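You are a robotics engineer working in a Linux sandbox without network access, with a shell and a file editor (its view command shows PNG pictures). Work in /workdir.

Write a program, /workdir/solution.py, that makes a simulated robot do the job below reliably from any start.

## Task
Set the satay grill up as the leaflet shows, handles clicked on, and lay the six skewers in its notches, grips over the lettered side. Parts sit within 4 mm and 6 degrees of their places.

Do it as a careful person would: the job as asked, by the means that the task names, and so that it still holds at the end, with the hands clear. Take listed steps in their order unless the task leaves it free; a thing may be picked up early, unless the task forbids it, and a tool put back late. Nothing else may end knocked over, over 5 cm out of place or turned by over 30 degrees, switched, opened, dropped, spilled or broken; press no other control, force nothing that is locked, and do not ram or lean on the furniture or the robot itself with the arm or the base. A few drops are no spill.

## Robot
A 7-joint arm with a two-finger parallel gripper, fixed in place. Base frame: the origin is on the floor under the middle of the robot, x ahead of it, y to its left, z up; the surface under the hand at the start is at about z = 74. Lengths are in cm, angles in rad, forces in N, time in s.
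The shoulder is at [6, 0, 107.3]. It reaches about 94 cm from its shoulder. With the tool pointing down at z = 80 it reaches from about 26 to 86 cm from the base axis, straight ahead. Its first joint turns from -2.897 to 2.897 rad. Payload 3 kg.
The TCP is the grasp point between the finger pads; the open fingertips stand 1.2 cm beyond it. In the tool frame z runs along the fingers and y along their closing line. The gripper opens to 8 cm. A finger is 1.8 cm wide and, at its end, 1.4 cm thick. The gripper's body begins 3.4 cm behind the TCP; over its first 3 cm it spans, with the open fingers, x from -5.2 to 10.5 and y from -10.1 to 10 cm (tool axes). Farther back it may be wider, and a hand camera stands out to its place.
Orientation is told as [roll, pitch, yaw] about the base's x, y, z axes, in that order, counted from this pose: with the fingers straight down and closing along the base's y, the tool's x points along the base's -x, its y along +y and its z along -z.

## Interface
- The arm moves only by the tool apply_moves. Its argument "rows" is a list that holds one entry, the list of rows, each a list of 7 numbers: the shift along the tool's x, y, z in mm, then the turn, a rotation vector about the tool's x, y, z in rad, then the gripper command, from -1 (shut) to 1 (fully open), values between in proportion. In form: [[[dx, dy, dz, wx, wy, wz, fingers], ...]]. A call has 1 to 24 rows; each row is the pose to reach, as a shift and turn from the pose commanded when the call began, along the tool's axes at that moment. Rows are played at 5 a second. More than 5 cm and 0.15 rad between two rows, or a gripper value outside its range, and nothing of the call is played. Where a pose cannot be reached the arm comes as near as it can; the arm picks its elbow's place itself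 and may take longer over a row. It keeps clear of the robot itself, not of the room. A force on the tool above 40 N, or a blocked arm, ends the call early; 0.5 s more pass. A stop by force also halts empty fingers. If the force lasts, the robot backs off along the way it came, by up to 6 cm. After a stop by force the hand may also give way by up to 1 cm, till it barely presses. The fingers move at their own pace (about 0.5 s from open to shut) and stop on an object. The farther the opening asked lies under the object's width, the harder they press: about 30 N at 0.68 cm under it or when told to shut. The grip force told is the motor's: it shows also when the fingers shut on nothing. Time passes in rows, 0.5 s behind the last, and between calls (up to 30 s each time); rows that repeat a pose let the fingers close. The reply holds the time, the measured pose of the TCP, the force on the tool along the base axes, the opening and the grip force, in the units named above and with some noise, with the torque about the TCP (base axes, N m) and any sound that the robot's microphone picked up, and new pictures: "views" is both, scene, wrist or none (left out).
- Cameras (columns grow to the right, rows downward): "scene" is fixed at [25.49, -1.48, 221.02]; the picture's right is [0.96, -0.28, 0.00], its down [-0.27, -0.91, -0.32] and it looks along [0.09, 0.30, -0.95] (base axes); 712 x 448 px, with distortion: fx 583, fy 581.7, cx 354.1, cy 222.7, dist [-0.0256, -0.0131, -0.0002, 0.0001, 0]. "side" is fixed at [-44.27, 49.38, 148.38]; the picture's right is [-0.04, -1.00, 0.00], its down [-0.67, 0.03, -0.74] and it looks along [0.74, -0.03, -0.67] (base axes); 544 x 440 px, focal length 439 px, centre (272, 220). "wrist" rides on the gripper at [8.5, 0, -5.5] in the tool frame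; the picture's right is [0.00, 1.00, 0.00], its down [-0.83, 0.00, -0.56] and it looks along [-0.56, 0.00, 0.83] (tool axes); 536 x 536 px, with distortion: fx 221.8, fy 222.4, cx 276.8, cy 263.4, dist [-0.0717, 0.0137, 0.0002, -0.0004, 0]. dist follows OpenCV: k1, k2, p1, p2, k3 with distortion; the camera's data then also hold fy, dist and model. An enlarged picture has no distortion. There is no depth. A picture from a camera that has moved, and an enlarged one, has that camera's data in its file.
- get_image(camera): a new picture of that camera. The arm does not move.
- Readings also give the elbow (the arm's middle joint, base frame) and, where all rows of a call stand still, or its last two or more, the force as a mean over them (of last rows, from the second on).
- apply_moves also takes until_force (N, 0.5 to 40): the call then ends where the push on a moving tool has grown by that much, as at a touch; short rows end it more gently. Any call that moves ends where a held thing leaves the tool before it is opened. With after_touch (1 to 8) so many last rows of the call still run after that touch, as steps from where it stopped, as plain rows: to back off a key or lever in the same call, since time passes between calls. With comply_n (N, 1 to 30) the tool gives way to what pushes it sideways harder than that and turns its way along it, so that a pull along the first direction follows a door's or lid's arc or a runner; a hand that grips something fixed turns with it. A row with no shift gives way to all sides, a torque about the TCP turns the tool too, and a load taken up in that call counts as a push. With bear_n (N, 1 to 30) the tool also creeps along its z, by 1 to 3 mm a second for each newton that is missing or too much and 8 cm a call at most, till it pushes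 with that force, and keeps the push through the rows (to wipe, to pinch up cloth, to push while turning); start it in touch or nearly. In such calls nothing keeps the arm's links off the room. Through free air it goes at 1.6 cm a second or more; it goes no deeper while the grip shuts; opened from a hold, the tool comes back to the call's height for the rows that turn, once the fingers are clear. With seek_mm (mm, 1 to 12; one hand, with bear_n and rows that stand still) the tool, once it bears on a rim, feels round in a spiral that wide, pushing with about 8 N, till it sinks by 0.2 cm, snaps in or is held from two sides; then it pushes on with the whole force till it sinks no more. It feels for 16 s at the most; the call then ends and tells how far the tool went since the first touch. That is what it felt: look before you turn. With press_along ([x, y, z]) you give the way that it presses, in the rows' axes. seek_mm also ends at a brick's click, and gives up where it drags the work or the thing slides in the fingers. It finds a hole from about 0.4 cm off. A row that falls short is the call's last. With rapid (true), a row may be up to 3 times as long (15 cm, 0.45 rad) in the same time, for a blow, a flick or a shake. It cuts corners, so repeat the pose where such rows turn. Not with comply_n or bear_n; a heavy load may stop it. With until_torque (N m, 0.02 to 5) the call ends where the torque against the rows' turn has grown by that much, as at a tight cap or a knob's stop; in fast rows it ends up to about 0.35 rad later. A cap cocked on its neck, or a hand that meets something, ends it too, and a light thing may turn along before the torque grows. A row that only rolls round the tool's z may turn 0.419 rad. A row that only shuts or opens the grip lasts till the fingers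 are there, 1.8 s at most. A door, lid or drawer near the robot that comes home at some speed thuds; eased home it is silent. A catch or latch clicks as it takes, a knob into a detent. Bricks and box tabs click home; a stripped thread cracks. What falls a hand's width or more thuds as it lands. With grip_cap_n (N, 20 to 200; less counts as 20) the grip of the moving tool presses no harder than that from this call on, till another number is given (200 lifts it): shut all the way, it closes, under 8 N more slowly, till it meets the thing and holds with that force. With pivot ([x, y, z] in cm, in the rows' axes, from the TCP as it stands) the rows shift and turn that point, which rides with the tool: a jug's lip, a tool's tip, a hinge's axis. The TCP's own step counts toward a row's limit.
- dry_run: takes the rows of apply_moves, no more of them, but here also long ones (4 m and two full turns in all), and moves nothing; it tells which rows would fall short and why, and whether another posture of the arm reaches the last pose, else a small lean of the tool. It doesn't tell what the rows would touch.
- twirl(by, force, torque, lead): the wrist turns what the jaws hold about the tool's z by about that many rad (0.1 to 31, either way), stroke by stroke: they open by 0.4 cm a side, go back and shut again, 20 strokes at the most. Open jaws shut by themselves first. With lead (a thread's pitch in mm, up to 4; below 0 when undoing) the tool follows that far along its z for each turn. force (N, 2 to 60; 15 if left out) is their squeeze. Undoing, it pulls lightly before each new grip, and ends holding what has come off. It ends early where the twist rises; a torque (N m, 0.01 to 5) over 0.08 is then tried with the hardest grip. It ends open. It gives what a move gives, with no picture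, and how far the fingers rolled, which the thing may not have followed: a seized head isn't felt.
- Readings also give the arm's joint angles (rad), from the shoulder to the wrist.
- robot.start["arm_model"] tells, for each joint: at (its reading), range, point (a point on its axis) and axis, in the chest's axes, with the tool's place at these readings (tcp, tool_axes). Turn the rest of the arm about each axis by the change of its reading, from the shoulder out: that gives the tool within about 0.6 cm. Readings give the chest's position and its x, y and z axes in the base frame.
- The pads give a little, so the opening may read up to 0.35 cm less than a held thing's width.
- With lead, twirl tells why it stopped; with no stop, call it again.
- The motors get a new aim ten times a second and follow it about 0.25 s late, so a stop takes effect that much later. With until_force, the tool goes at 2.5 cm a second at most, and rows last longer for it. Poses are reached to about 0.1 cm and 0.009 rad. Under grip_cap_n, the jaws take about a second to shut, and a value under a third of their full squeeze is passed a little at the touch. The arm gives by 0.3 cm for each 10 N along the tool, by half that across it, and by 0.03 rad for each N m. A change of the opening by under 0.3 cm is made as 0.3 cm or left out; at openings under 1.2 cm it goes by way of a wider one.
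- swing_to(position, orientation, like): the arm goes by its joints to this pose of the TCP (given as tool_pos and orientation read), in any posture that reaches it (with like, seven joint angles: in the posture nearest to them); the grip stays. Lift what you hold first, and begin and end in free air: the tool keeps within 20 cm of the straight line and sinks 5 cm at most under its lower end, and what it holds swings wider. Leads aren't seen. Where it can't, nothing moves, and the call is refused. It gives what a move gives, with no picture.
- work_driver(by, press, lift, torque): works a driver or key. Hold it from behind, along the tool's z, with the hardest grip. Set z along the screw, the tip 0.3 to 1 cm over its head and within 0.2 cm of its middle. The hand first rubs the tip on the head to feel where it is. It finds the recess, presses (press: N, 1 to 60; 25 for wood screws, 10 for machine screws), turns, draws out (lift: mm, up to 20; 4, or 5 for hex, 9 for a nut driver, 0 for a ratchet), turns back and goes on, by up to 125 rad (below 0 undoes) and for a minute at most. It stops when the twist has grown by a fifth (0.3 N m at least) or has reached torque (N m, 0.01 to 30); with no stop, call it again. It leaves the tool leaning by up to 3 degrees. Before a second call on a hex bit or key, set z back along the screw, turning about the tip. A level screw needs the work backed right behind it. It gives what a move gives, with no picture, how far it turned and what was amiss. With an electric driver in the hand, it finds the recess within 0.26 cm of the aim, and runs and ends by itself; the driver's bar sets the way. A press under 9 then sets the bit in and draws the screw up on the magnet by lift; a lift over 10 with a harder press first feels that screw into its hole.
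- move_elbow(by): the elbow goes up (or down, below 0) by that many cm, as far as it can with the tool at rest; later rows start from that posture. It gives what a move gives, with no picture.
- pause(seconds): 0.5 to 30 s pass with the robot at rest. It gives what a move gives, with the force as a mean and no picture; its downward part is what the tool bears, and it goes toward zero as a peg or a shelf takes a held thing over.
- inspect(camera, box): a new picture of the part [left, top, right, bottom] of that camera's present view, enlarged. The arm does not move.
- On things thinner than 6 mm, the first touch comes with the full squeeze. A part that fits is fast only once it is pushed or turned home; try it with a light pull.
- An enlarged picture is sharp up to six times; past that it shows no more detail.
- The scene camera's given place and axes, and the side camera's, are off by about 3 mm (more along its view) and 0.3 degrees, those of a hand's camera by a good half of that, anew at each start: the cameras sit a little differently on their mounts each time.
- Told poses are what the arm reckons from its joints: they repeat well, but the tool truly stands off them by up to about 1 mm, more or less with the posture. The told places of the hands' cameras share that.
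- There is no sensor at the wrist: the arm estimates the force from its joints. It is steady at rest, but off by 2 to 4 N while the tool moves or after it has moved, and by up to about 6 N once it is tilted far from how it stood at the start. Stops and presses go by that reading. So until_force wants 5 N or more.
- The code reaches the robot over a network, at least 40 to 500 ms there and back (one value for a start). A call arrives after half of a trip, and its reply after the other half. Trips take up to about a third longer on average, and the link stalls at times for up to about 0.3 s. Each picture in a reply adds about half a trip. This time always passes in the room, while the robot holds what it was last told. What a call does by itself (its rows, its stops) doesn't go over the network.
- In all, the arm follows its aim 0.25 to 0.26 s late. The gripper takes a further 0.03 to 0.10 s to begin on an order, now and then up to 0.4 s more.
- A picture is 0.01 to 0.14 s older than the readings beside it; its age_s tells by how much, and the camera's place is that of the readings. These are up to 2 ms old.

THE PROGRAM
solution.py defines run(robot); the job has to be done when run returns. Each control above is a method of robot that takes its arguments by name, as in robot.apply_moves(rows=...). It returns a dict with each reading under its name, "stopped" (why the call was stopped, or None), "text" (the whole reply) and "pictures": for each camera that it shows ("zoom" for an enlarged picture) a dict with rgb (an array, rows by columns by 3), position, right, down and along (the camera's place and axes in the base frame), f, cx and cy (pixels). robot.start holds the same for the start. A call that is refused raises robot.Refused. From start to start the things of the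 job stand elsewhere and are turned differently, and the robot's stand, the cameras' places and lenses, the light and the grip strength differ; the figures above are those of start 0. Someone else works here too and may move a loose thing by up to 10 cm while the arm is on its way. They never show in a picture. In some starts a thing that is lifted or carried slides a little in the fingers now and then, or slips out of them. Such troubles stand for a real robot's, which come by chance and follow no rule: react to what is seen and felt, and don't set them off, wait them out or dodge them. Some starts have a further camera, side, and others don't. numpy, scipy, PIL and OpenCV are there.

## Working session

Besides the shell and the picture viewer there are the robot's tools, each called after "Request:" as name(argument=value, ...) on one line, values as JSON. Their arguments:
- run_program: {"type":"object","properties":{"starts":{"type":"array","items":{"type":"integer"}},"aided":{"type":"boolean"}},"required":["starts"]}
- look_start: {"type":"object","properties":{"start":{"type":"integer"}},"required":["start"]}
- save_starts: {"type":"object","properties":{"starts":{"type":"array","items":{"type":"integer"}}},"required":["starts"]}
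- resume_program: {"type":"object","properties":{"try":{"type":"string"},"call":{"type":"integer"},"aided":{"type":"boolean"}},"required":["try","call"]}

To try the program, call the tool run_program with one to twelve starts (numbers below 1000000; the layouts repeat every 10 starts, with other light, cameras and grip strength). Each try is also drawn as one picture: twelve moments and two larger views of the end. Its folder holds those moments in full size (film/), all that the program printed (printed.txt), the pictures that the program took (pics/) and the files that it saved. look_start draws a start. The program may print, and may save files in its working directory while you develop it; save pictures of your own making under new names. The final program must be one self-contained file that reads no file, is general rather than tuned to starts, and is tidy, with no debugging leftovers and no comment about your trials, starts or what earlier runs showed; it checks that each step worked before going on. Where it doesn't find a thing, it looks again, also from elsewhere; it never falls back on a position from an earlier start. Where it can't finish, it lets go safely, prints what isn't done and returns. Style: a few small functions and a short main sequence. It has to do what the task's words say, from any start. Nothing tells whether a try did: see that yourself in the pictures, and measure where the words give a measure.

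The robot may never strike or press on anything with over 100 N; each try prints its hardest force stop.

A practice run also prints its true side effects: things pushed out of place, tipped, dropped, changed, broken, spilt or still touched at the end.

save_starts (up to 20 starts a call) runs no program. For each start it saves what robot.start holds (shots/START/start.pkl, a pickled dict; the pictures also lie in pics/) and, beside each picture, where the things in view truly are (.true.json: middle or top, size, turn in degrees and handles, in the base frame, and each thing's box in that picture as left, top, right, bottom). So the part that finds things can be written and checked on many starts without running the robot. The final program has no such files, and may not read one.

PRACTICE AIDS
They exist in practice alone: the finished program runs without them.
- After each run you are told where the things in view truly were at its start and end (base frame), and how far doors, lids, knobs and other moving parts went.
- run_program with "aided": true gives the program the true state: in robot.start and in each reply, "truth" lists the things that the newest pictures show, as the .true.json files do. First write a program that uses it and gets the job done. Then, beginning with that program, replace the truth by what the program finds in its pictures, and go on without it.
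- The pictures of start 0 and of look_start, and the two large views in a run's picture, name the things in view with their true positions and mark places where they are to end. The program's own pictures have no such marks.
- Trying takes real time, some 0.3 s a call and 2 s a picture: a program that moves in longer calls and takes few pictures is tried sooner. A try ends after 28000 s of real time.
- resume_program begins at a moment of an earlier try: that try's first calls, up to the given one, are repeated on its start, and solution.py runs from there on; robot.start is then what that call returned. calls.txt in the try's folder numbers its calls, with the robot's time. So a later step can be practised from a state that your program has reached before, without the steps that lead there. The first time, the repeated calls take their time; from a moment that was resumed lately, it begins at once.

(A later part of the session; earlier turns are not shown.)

View /workdir/tmp/m1.png

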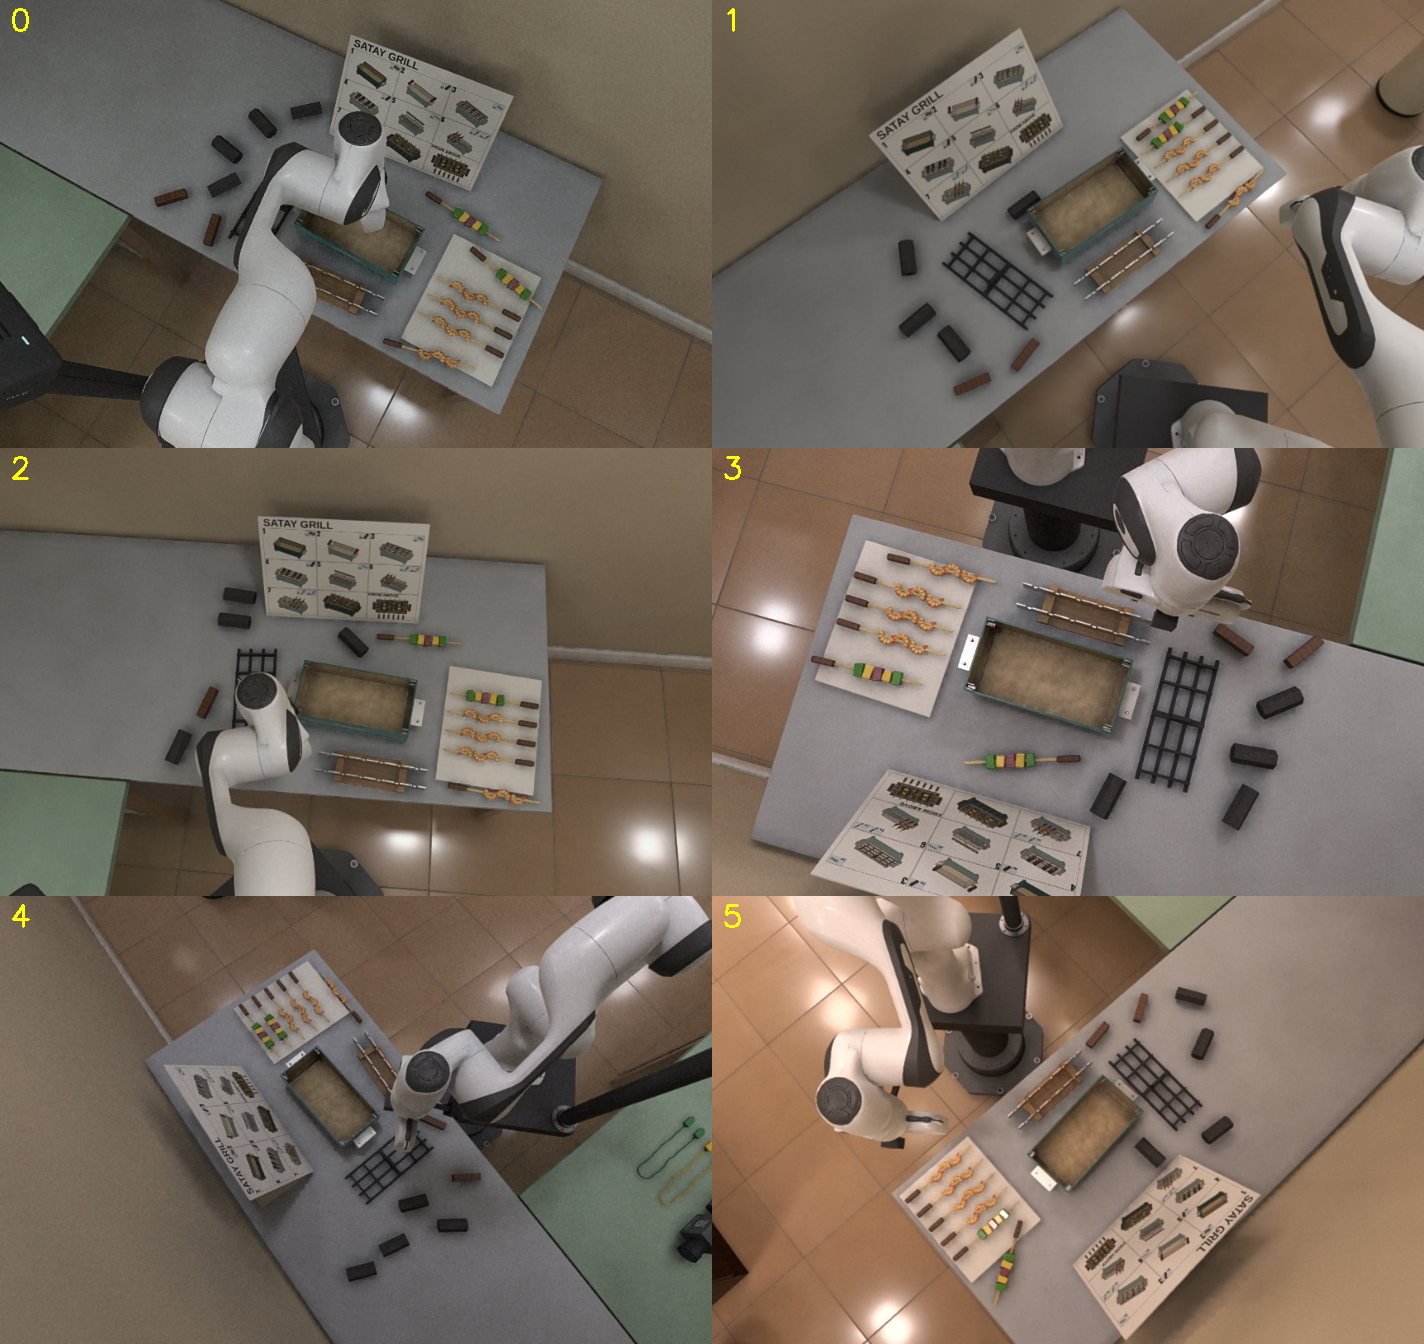

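View /workdir/tmp/m2.png

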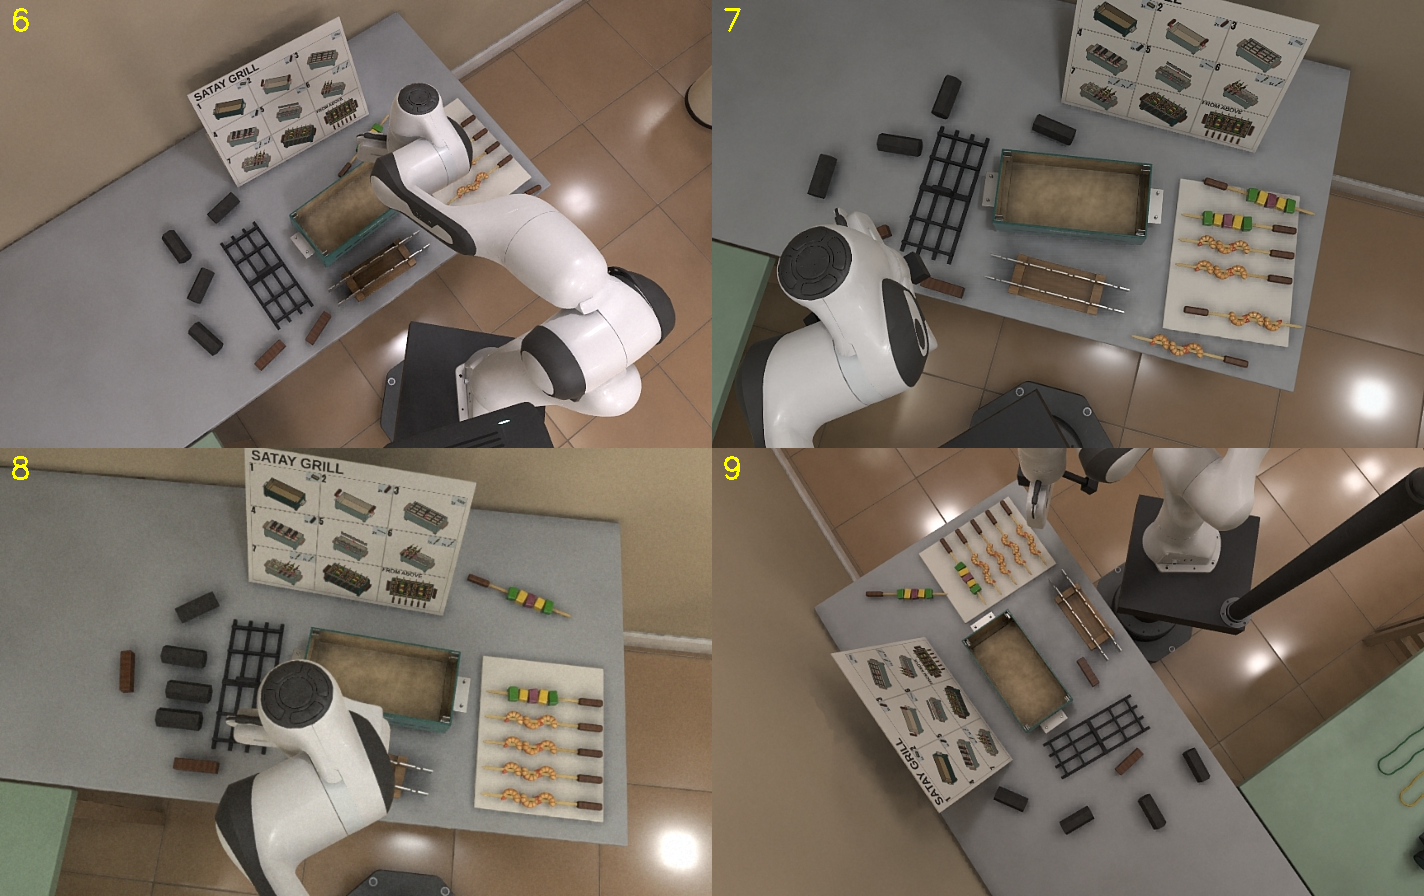

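```bash
cd /workdir; cat > tmp/lib0.py <<'E'
import numpy as np, cv2, pickle, json
from scipy.spatial.transform import Rotation as Rot
R0 = np.diag([-1.0, 1.0, -1.0])
def rot(rpy): return Rot.from_euler('xyz', rpy).as_matrix() @ R0
def rpy(R): return Rot.from_matrix(R @ R0).as_euler('xyz')
def down(yaw, pitch=0.0): return Rot.from_euler('ZY', [yaw, pitch]).as_matrix() @ R0
class Arm:
    def __init__(s, robot):
        s.r = robot; s.last = robot.start; s.g = 1.0
        s.p = np.array(s.last['tool_pos'], float); s.R = rot(s.last['orientation'])
        s.n = 0
    def sync(s):
        s.p = np.array(s.last['tool_pos'], float); s.R = rot(s.last['orientation'])
    def go(s, p, R=None, g=None, step=4.0, turn=0.13, **kw):
        p = np.array(p, float); R = s.R if R is None else R
        if g is not None: s.g = g
        while True:
            d = s.R.T @ (p - s.p); w = Rot.from_matrix(s.R.T @ R).as_rotvec()
            n = max(1, int(np.ceil(max(np.linalg.norm(d) / step, np.linalg.norm(w) / turn))))
            m = min(n, 24)
            rows = [[*(d * 10 * i / n), *(w * i / n), s.g] for i in range(1, m + 1)]
            s.last = s.r.apply_moves(rows=[[[float(x) for x in r] for r in rows]], **kw)
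            if s.last['stopped']:
                print('stopped', s.last['stopped']); s.sync(); return s.last
            s.p = s.p + s.R @ d * m / n; s.R = s.R @ Rot.from_rotvec(w * m / n).as_matrix()
            if m == n: return s.last
    def snap(s, name, cam='wrist', box=None):
        if box is None: r = s.r.get_image(camera=cam); p = r['pictures'][cam]
        else: r = s.r.inspect(camera=cam, box=[int(b) for b in box]); p = r['pictures']['zoom']
        cv2.imwrite(name + '.png', p['rgb'][:, :, ::-1])
        pickle.dump({'pic': p, 'tool_pos': s.last['tool_pos'], 'orientation': s.last['orientation'], 'truth': r.get('truth')}, open(name + '.pkl', 'wb'))
        return p
def project(p, X):
    X = np.atleast_2d(X) - p['position']
    x = X @ p['right']; y = X @ p['down']; z = X @ p['along']
    x = x / z; y = y / z
    if 'dist' in p:
        k1, k2, p1, p2, k3 = p['dist']; r2 = x * x + y * y; k = 1 + r2 * (k1 + r2 * (k2 + r2 * k3))
        x, y = x * k + 2 * p1 * x * y + p2 * (r2 + 2 * x * x), y * k + p1 * (r2 + 2 * y * y) + 2 * p2 * x * y
    return np.stack([p['f'] * x + p['cx'], p.get('fy', p['f']) * y + p['cy']], 1)
E
cat tmp/lib0.py > solution.py; cat >> solution.py <<'E'
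def run(robot):
    print(json.dumps(robot.start.get('truth'), default=str)[:1500])
    a = Arm(robot)
    a.go([66, 12, 108], down(0, -0.35))
    print(a.last['text'])
    p = a.snap('leaf')
    a.snap('leafz', box=[120, 120, 420, 420])
    a.snap('scene', 'scene')
    a.snap('side', 'side')
    a.snap('scenez', 'scene', [250, 130, 450, 300])
    for k,v in a.snap('scenez2', 'scene', [100, 320, 400, 448]).items(): print(k, v if k!='rgb' else v.shape)
    a.go([56, 15, 100], down(0, 0.0))
    a.snap('box')
    a.go([40, 15, 92], down(0, 0.0))
    a.snap('box2')
    a.snap('box2z', box=[70,50,470,450])
E
```

```text
(no output)
```

Request:
run_program(starts=[3], aided=true)

```text
start 3: the program ran to its end; ended at 9 s after 12 calls; force stops 0; side effects: none; picture: runs/003_start3/film.png
truly, at the start (base frame, cm): grill firebox middle [52.0, 14.6, 79.1], turned -92.0 degrees; fire grate middle [53.0, 41.7, 76.2], turned 0.0 degrees; charcoal log middle [44.5, 60.5, 75.7], turned -143.0 degrees; charcoal log middle [71.4, 32.0, 75.7], turned 77.0 degrees; charcoal log middle [56.3, 57.9, 75.7], turned -175.0 degrees; charcoal log middle [66.7, 57.7, 75.7], turned 74.0 degrees; notched rail middle [35.3, 18.3, 76.3], turned -91.0 degrees; notched rail middle [39.7, 18.2, 76.3], turned -91.0 degrees; shrimp skewer middle [36.0, -12.8, 75.5], turned 2.0 degrees; vegetable skewer middle [69.2, 13.7, 74.8], turned -163.0 degrees; shrimp skewer middle [42.3, -18.3, 75.5], turned -3.0 degrees; shrimp skewer middle [47.4, -18.5, 75.5], turned -3.0 degrees; vegetable skewer middle [60.3, -21.4, 75.6], turned 2.0 degrees; shrimp skewer middle [52.5, -18.7, 75.5], turned -3.0 degrees; grill handle middle [34.4, 48.6, 75.2], turned -21.0 degrees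; grill handle middle [33.1, 63.1, 75.2], turned 53.0 degrees
truly, at the end (base frame, cm): grill firebox middle [52.0, 14.6, 79.1], turned -92.0 degrees; fire grate middle [53.0, 41.7, 76.2], turned 0.0 degrees; charcoal log middle [44.5, 60.5, 75.7], turned -143.0 degrees; charcoal log middle [71.4, 32.0, 75.7], turned 77.0 degrees; charcoal log middle [56.3, 57.9, 75.7], turned -175.0 degrees; charcoal log middle [66.7, 57.7, 75.7], turned 74.0 degrees; notched rail middle [35.3, 18.3, 76.3], turned -91.0 degrees; notched rail middle [39.7, 18.2, 76.3], turned -91.0 degrees; shrimp skewer middle [36.0, -12.8, 75.5], turned 2.0 degrees; vegetable skewer middle [69.2, 13.7, 74.8], turned -163.0 degrees; shrimp skewer middle [42.3, -18.3, 75.5], turned -3.0 degrees; shrimp skewer middle [47.4, -18.5, 75.5], turned -3.0 degrees; vegetable skewer middle [60.3, -21.4, 75.6], turned 2.0 degrees; shrimp skewer middle [52.5, -18.7, 75.5], turned -3.0 degrees; grill handle middle [34.4, 48.6, 75.2], turned -21.0 degrees; grill handle middle [33.1, 63.1, 75.2], turned 53.0 degrees
[{"name": "grill firebox", "centre": [52.0, 14.6, 79.1], "size": [35.0, 14.6, 10.2], "yaw": -92.0, "tilt": 0, "foot_top_z": [74.0, 84.2]}, {"name": "fire grate", "centre": [53.0, 41.7, 76.2], "size": [27.6, 10.8, 4.5], "yaw": 0.0, "tilt": 0, "foot_top_z": [74.0, 78.5]}, {"name": "charcoal log", "centre": [44.5, 60.5, 75.7], "size": [3.9, 8.5, 3.4], "yaw": -143.0, "tilt": 0, "foot_top_z": [74.0, 77.4]}, {"name": "charcoal log", "centre": [71.4, 32.0, 75.7], "size": [3.9, 8.5, 3.4], "yaw": 77.0, "tilt": 0, "foot_top_z": [74.0, 77.4]}, {"name": "charcoal log", "centre": [56.3, 57.9, 75.7], "size": [3.9, 8.5, 3.4], "yaw": -175.0, "tilt": 0, "foot_top_z": [74.0, 77.4]}, {"name": "charcoal log", "centre":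 [66.7, 57.7, 75.7], "size": [3.9, 8.5, 3.4], "yaw": 74.0, "tilt": 0, "foot_top_z": [74.0, 77.4]}, {"name": "notched rail", "centre": [35.3, 18.3, 76.3], "size": [27.9, 0.3, 3.6], "yaw": -91.0, "tilt": 0, "foot_top_z": [74.5, 78.1]}, {"name": "notched rail", "centre": [39.7, 18.2, 76.3], "size": [27.9, 0.3, 3.6], "yaw": -91.0, "tilt": 0, "foot_top_z": [74.5, 78.1]}, {"name": "shrimp skewer", "centre": [36.0, -12.8, 75.5], "size": [3.5, 23.2, 1.4], "yaw": 2.0, "tilt": 0, "foot_top_z": [74.8, 76.2]}, {"name": "vegetable skewer", "centre": [69.2, 13.7, 74.8], "size": [2.8, 23.2, 1.7], "yaw": -163.0, "tilt": 0, "foot_top_z": [74.0, 75.7]}, {"name": "shrimp skewer", "centre": [42.3, -18.3, 75.5], "size": [3.5, 23.2, 1.4], "yaw": -3.0, "tilt": 0, "foot_top_z": [74.8, 76.2]}, {"name": "sh
time: 3.2
tool_pos: [65.97, 12.03, 107.97]
orientation: [0.0, -0.351, 0.0]
force: [1.2, 0.2, 0.1]
wrist_torque: [-0.15, 0.18, 0.19]
opening: 8.0
finger_force: 0.0
joint angles: [0.461, 0.033, -0.255, 2.117, -0.105, 0.651, 0.281]
elbow: [15.0, 2.19, 138.61]
joints allow a turn about the tool's z of: [1.745, -3.84]
chest position: [-0.01, 0.01, 107.3]
chest axes: [[1.0, 0.0, 0.0], [0.0, 1.0, 0.0], [0.0, 0.0, 1.0]]
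position [ 61.68  20.39 193.81]
right [-0.269   0.9631  0.    ]
down [ 0.9578  0.2675 -0.1048]
along [-0.1009 -0.0282 -0.9945]
f 1385.4
cx 603.6
cy -95.7
age_s 0.055
rgb (449, 712, 3)
```

```bash
cd /workdir; ls -R runs/003_start3; cat runs/003_start3/calls.txt
```

```text
runs/003_start3:
box.pkl
box.png
box2.pkl
box2.png
box2z.pkl
box2z.png
calls.txt
film
film.png
leaf.pkl
leaf.png
leafz.pkl
leafz.png
pics
printed.txt
scene.pkl
scene.png
scenez.pkl
scenez.png
scenez2.pkl
scenez2.png
side.pkl
side.png
solution.py

runs/003_start3/film:
00_0s.png
01_0s.png
02_4s.png
03_4s.png
04_4s.png
05_4s.png
06_9s.png
07_9s.png
08_9s.png
09_9s.png
10_9s.png
11_9s.png

runs/003_start3/pics:
000_scene.json
000_scene.png
000_side.json
000_side.png
000_wrist.json
000_wrist.png
002_wrist.json
002_wrist.png
003_zoom.json
003_zoom.png
004_scene.json
004_scene.png
005_side.json
005_side.png
006_zoom.json
006_zoom.png
007_zoom.json
007_zoom.png
009_wrist.json
009_wrist.png
011_wrist.json
011_wrist.png
013_zoom.json
013_zoom.png
1 3.2 s apply_moves
2 3.3 s get_image
3 3.5 s inspect
4 3.8 s get_image
5 4.0 s get_image
6 4.3 s inspect
7 4.5 s inspect
8 6.8 s apply_moves
9 7.0 s get_image
10 8.7 s apply_moves
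11 8.9 s get_image
12 9.1 s inspect
```

View /workdir/runs/003_start3/film.png

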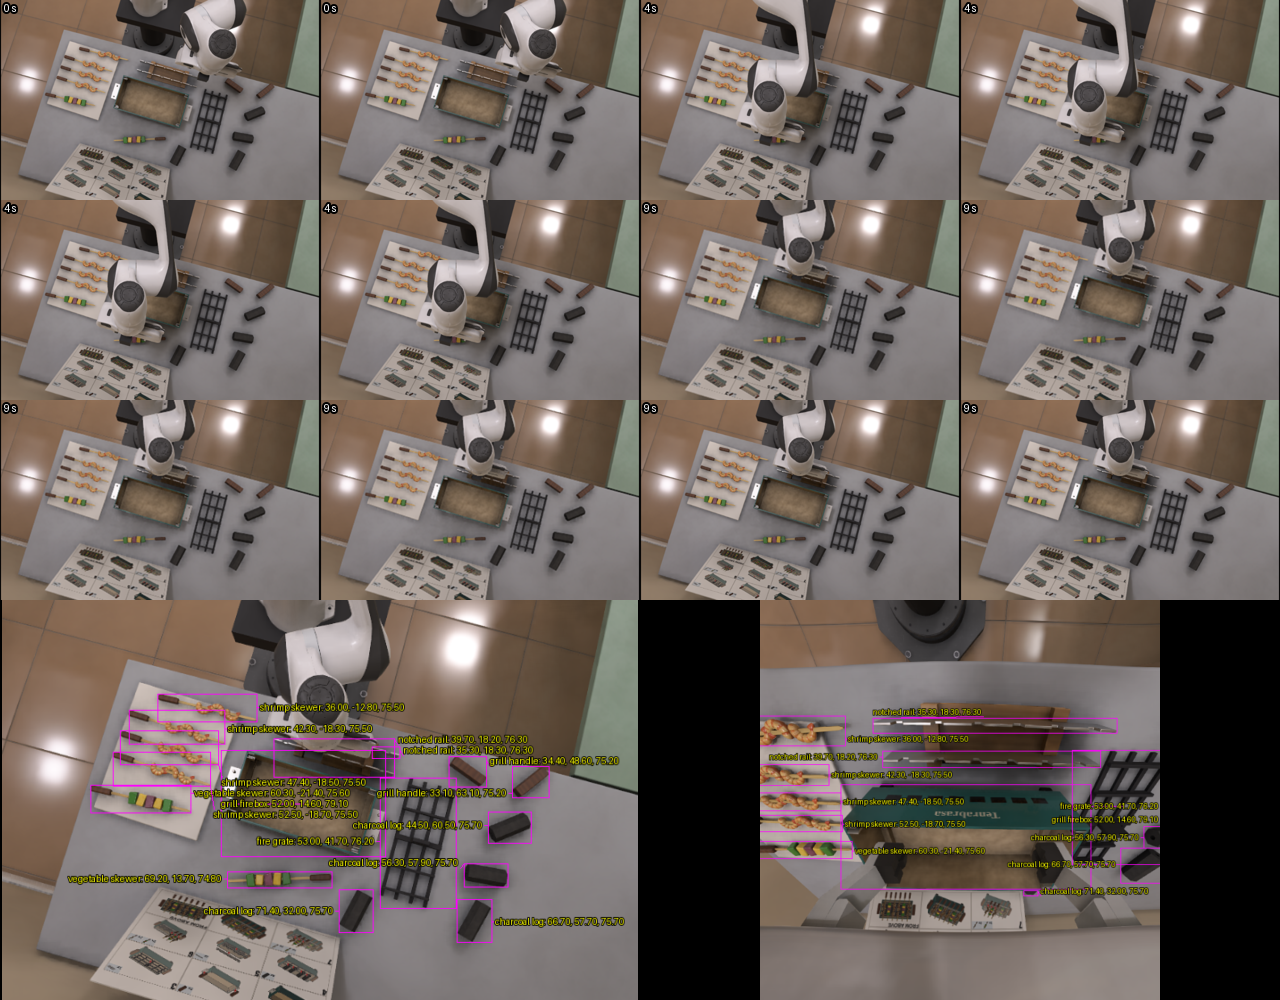

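View /workdir/runs/003_start3/leaf.png

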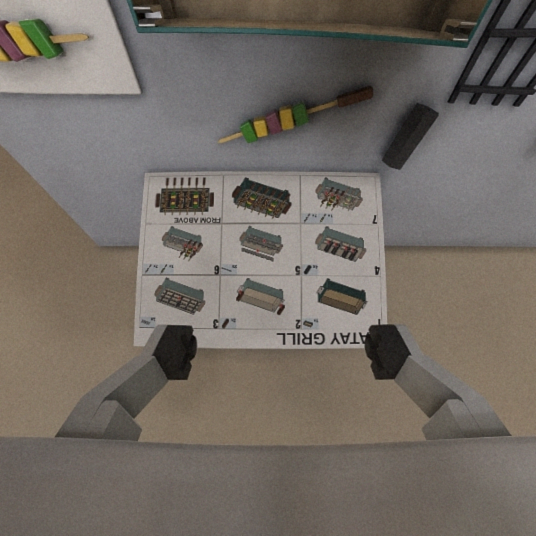

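View /workdir/runs/003_start3/leafz.png

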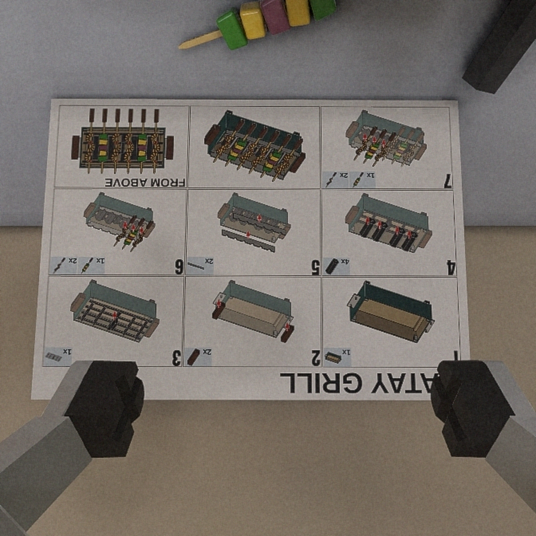

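View /workdir/runs/003_start3/box2z.png

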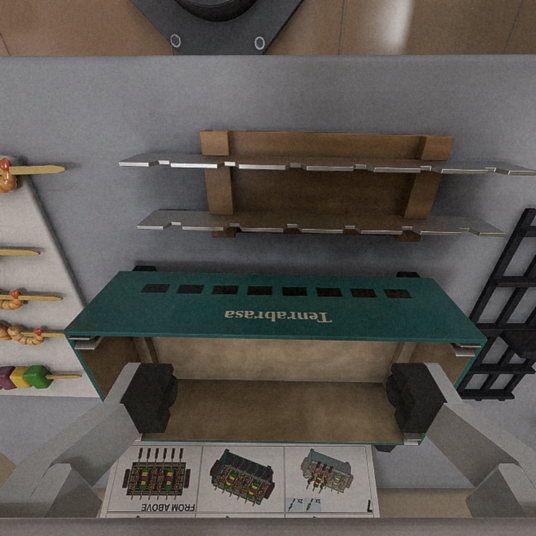

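```bash
cd /workdir; cat tmp/lib0.py > solution.py; cat >> solution.py <<'E'
def look(a, name, X, half, cam='wrist'):
    p = a.snap(name+'_f', cam)
    c = project(p, X)[0]
    d = (np.array(X)-p['position'])@p['along']
    h = half*p['f']/d
    return a.snap(name, cam, [max(0,c[0]-h), max(0,c[1]-h), min(535,c[0]+h), min(535,c[1]+h)])
def run(robot):
    a = Arm(robot)
    a.go([66, 12, 108], down(0, -0.35))
    for i in range(3):
        for j in range(3):
            cx = [185,261,340][j]; cy=[200,250,302][i]
            a.snap(f'pan{i}{j}', box=[cx-45, cy-45, cx+45, cy+45])
    a.go([52, 0, 98], down(0, 0.3))
    look(a,'tabA',[51.5,-1,82],9)
    a.go([44, 0, 92], down(0, 0.0))
    look(a,'tabA2',[51.5,-1,80],9)
    a.go([52, -8, 98], down(0, 0.0))
    a.go([52, -10, 92], down(1.57, 0.0))
    look(a,'tabA3',[51.5,-1,80],9)
    a.go([52, 18, 94], down(1.57, 0.0))
    look(a,'tabB',[52.5,28,81],9)
    a.go([52, 28, 94], down(1.57, 0.3))
    look(a,'tabB2',[52.5,28,83],9)
    a.go([53, 36, 90], down(1.57, 0.0))
    look(a,'grate1',[53,41.7,76],15)
    look(a,'grate1c',[53,41.7,77],5)
    a.go([50, 41.7, 90], down(0, 0.0))
    look(a,'grate2',[53,41.7,76],15)
    look(a,'grate2c',[53,41.7,77],5)
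    a.go([32, 48.6, 86], down(0, 0.0))
    look(a,'handle',[34.4,48.6,75.2],6)
    a.go([42, 60, 86], down(0, 0.0))
    look(a,'log',[44.5,60.5,75.7],6)
    a.go([42, 40, 100], down(0, 0.0))
    a.go([33, 18, 92], down(0, 0.0))
    look(a,'rail',[37,18,76],16)
    look(a,'raill',[37,9,76],7)
    look(a,'railr',[37,27,76],7)
    a.go([44, -16, 92], down(0, 0.0))
    look(a,'sk',[46,-18,75],14)
    a.go([60, -21, 88], down(0, 0.0))
    look(a,'sk2',[60.3,-21.4,75],13)
E
```

```text
(no output)
```

Request:
run_program(starts=[3], aided=true)

```text
start 3: the program ran to its end; ended at 44 s after 56 calls; force stops 0; side effects: none; picture: runs/004_start3/film.png
truly, at the start (base frame, cm): grill firebox middle [52.0, 14.6, 79.1], turned -92.0 degrees; fire grate middle [53.0, 41.7, 76.2], turned 0.0 degrees; charcoal log middle [44.5, 60.5, 75.7], turned -143.0 degrees; charcoal log middle [71.4, 32.0, 75.7], turned 77.0 degrees; charcoal log middle [56.3, 57.9, 75.7], turned -175.0 degrees; charcoal log middle [66.7, 57.7, 75.7], turned 74.0 degrees; notched rail middle [35.3, 18.3, 76.3], turned -91.0 degrees; notched rail middle [39.7, 18.2, 76.3], turned -91.0 degrees; shrimp skewer middle [36.0, -12.8, 75.5], turned 2.0 degrees; vegetable skewer middle [69.2, 13.7, 74.8], turned -163.0 degrees; shrimp skewer middle [42.3, -18.3, 75.5], turned -3.0 degrees; shrimp skewer middle [47.4, -18.5, 75.5], turned -3.0 degrees; vegetable skewer middle [60.3, -21.4, 75.6], turned 2.0 degrees; shrimp skewer middle [52.5, -18.7, 75.5], turned -3.0 degrees; grill handle middle [34.4, 48.6, 75.2], turned -21.0 degrees; grill handle middle [33.1, 63.1, 75.2], turned 53.0 degrees
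truly, at the end (base frame, cm): grill firebox middle [52.0, 14.6, 79.1], turned -92.0 degrees; fire grate middle [53.0, 41.7, 76.2], turned 0.0 degrees; charcoal log middle [44.5, 60.5, 75.7], turned -143.0 degrees; charcoal log middle [71.4, 32.0, 75.7], turned 77.0 degrees; charcoal log middle [56.3, 57.9, 75.7], turned -175.0 degrees; charcoal log middle [66.7, 57.7, 75.7], turned 74.0 degrees; notched rail middle [35.3, 18.3, 76.3], turned -91.0 degrees; notched rail middle [39.7, 18.2, 76.3], turned -91.0 degrees; shrimp skewer middle [36.0, -12.8, 75.5], turned 2.0 degrees; vegetable skewer middle [69.2, 13.7, 74.8], turned -163.0 degrees; shrimp skewer middle [42.3, -18.3, 75.5], turned -3.0 degrees; shrimp skewer middle [47.4, -18.5, 75.5], turned -3.0 degrees; vegetable skewer middle [60.3, -21.4, 75.6], turned 2.0 degrees; shrimp skewer middle [52.5, -18.7, 75.5], turned -3.0 degrees; grill handle middle [34.4, 48.6, 75.2], turned -21.0 degrees; grill handle middle [33.1, 63.1, 75.2], turned 53.0 degrees
```

```bash
cd /workdir; cat > tmp/mk.py <<'E'
import sys, cv2, numpy as np
# usage: mk.py out cols [r] files...
out=sys.argv[1]; cols=int(sys.argv[2]); fs=sys.argv[3:]; rotate=False
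if fs[0]=='r': rotate=True; fs=fs[1:]
ims=[]
for f in fs:
    im=cv2.imread(f)
    if rotate: im=im[::-1,::-1].copy()
    cv2.putText(im,f.split('/')[-1][:-4],(5,18),0,0.55,(0,255,255),1)
    ims.append(im)
H=max(i.shape[0] for i in ims); W=max(i.shape[1] for i in ims)
rows=(len(ims)+cols-1)//cols
M=np.zeros((rows*H,cols*W,3),np.uint8)
for k,i in enumerate(ims): M[k//cols*H:k//cols*H+i.shape[0],k%cols*W:k%cols*W+i.shape[1]]=i
cv2.imwrite(out,M)
E
d=runs/004_start3; python3 tmp/mk.py tmp/a.png 3 r $d/pan22.png $d/pan21.png $d/pan20.png $d/pan12.png $d/pan11.png $d/pan10.png $d/pan02.png $d/pan01.png $d/pan00.png
python3 tmp/mk.py tmp/b.png 3 r $d/tabA.png $d/tabA2.png $d/tabA3.png $d/tabB.png $d/tabB2.png $d/grate1.png $d/grate1c.png $d/grate2.png $d/grate2c.png
python3 tmp/mk.py tmp/c.png 3 r $d/handle.png $d/log.png $d/rail.png $d/raill.png $d/railr.png $d/sk.png $d/sk2.png
```

```text
(no output)
```

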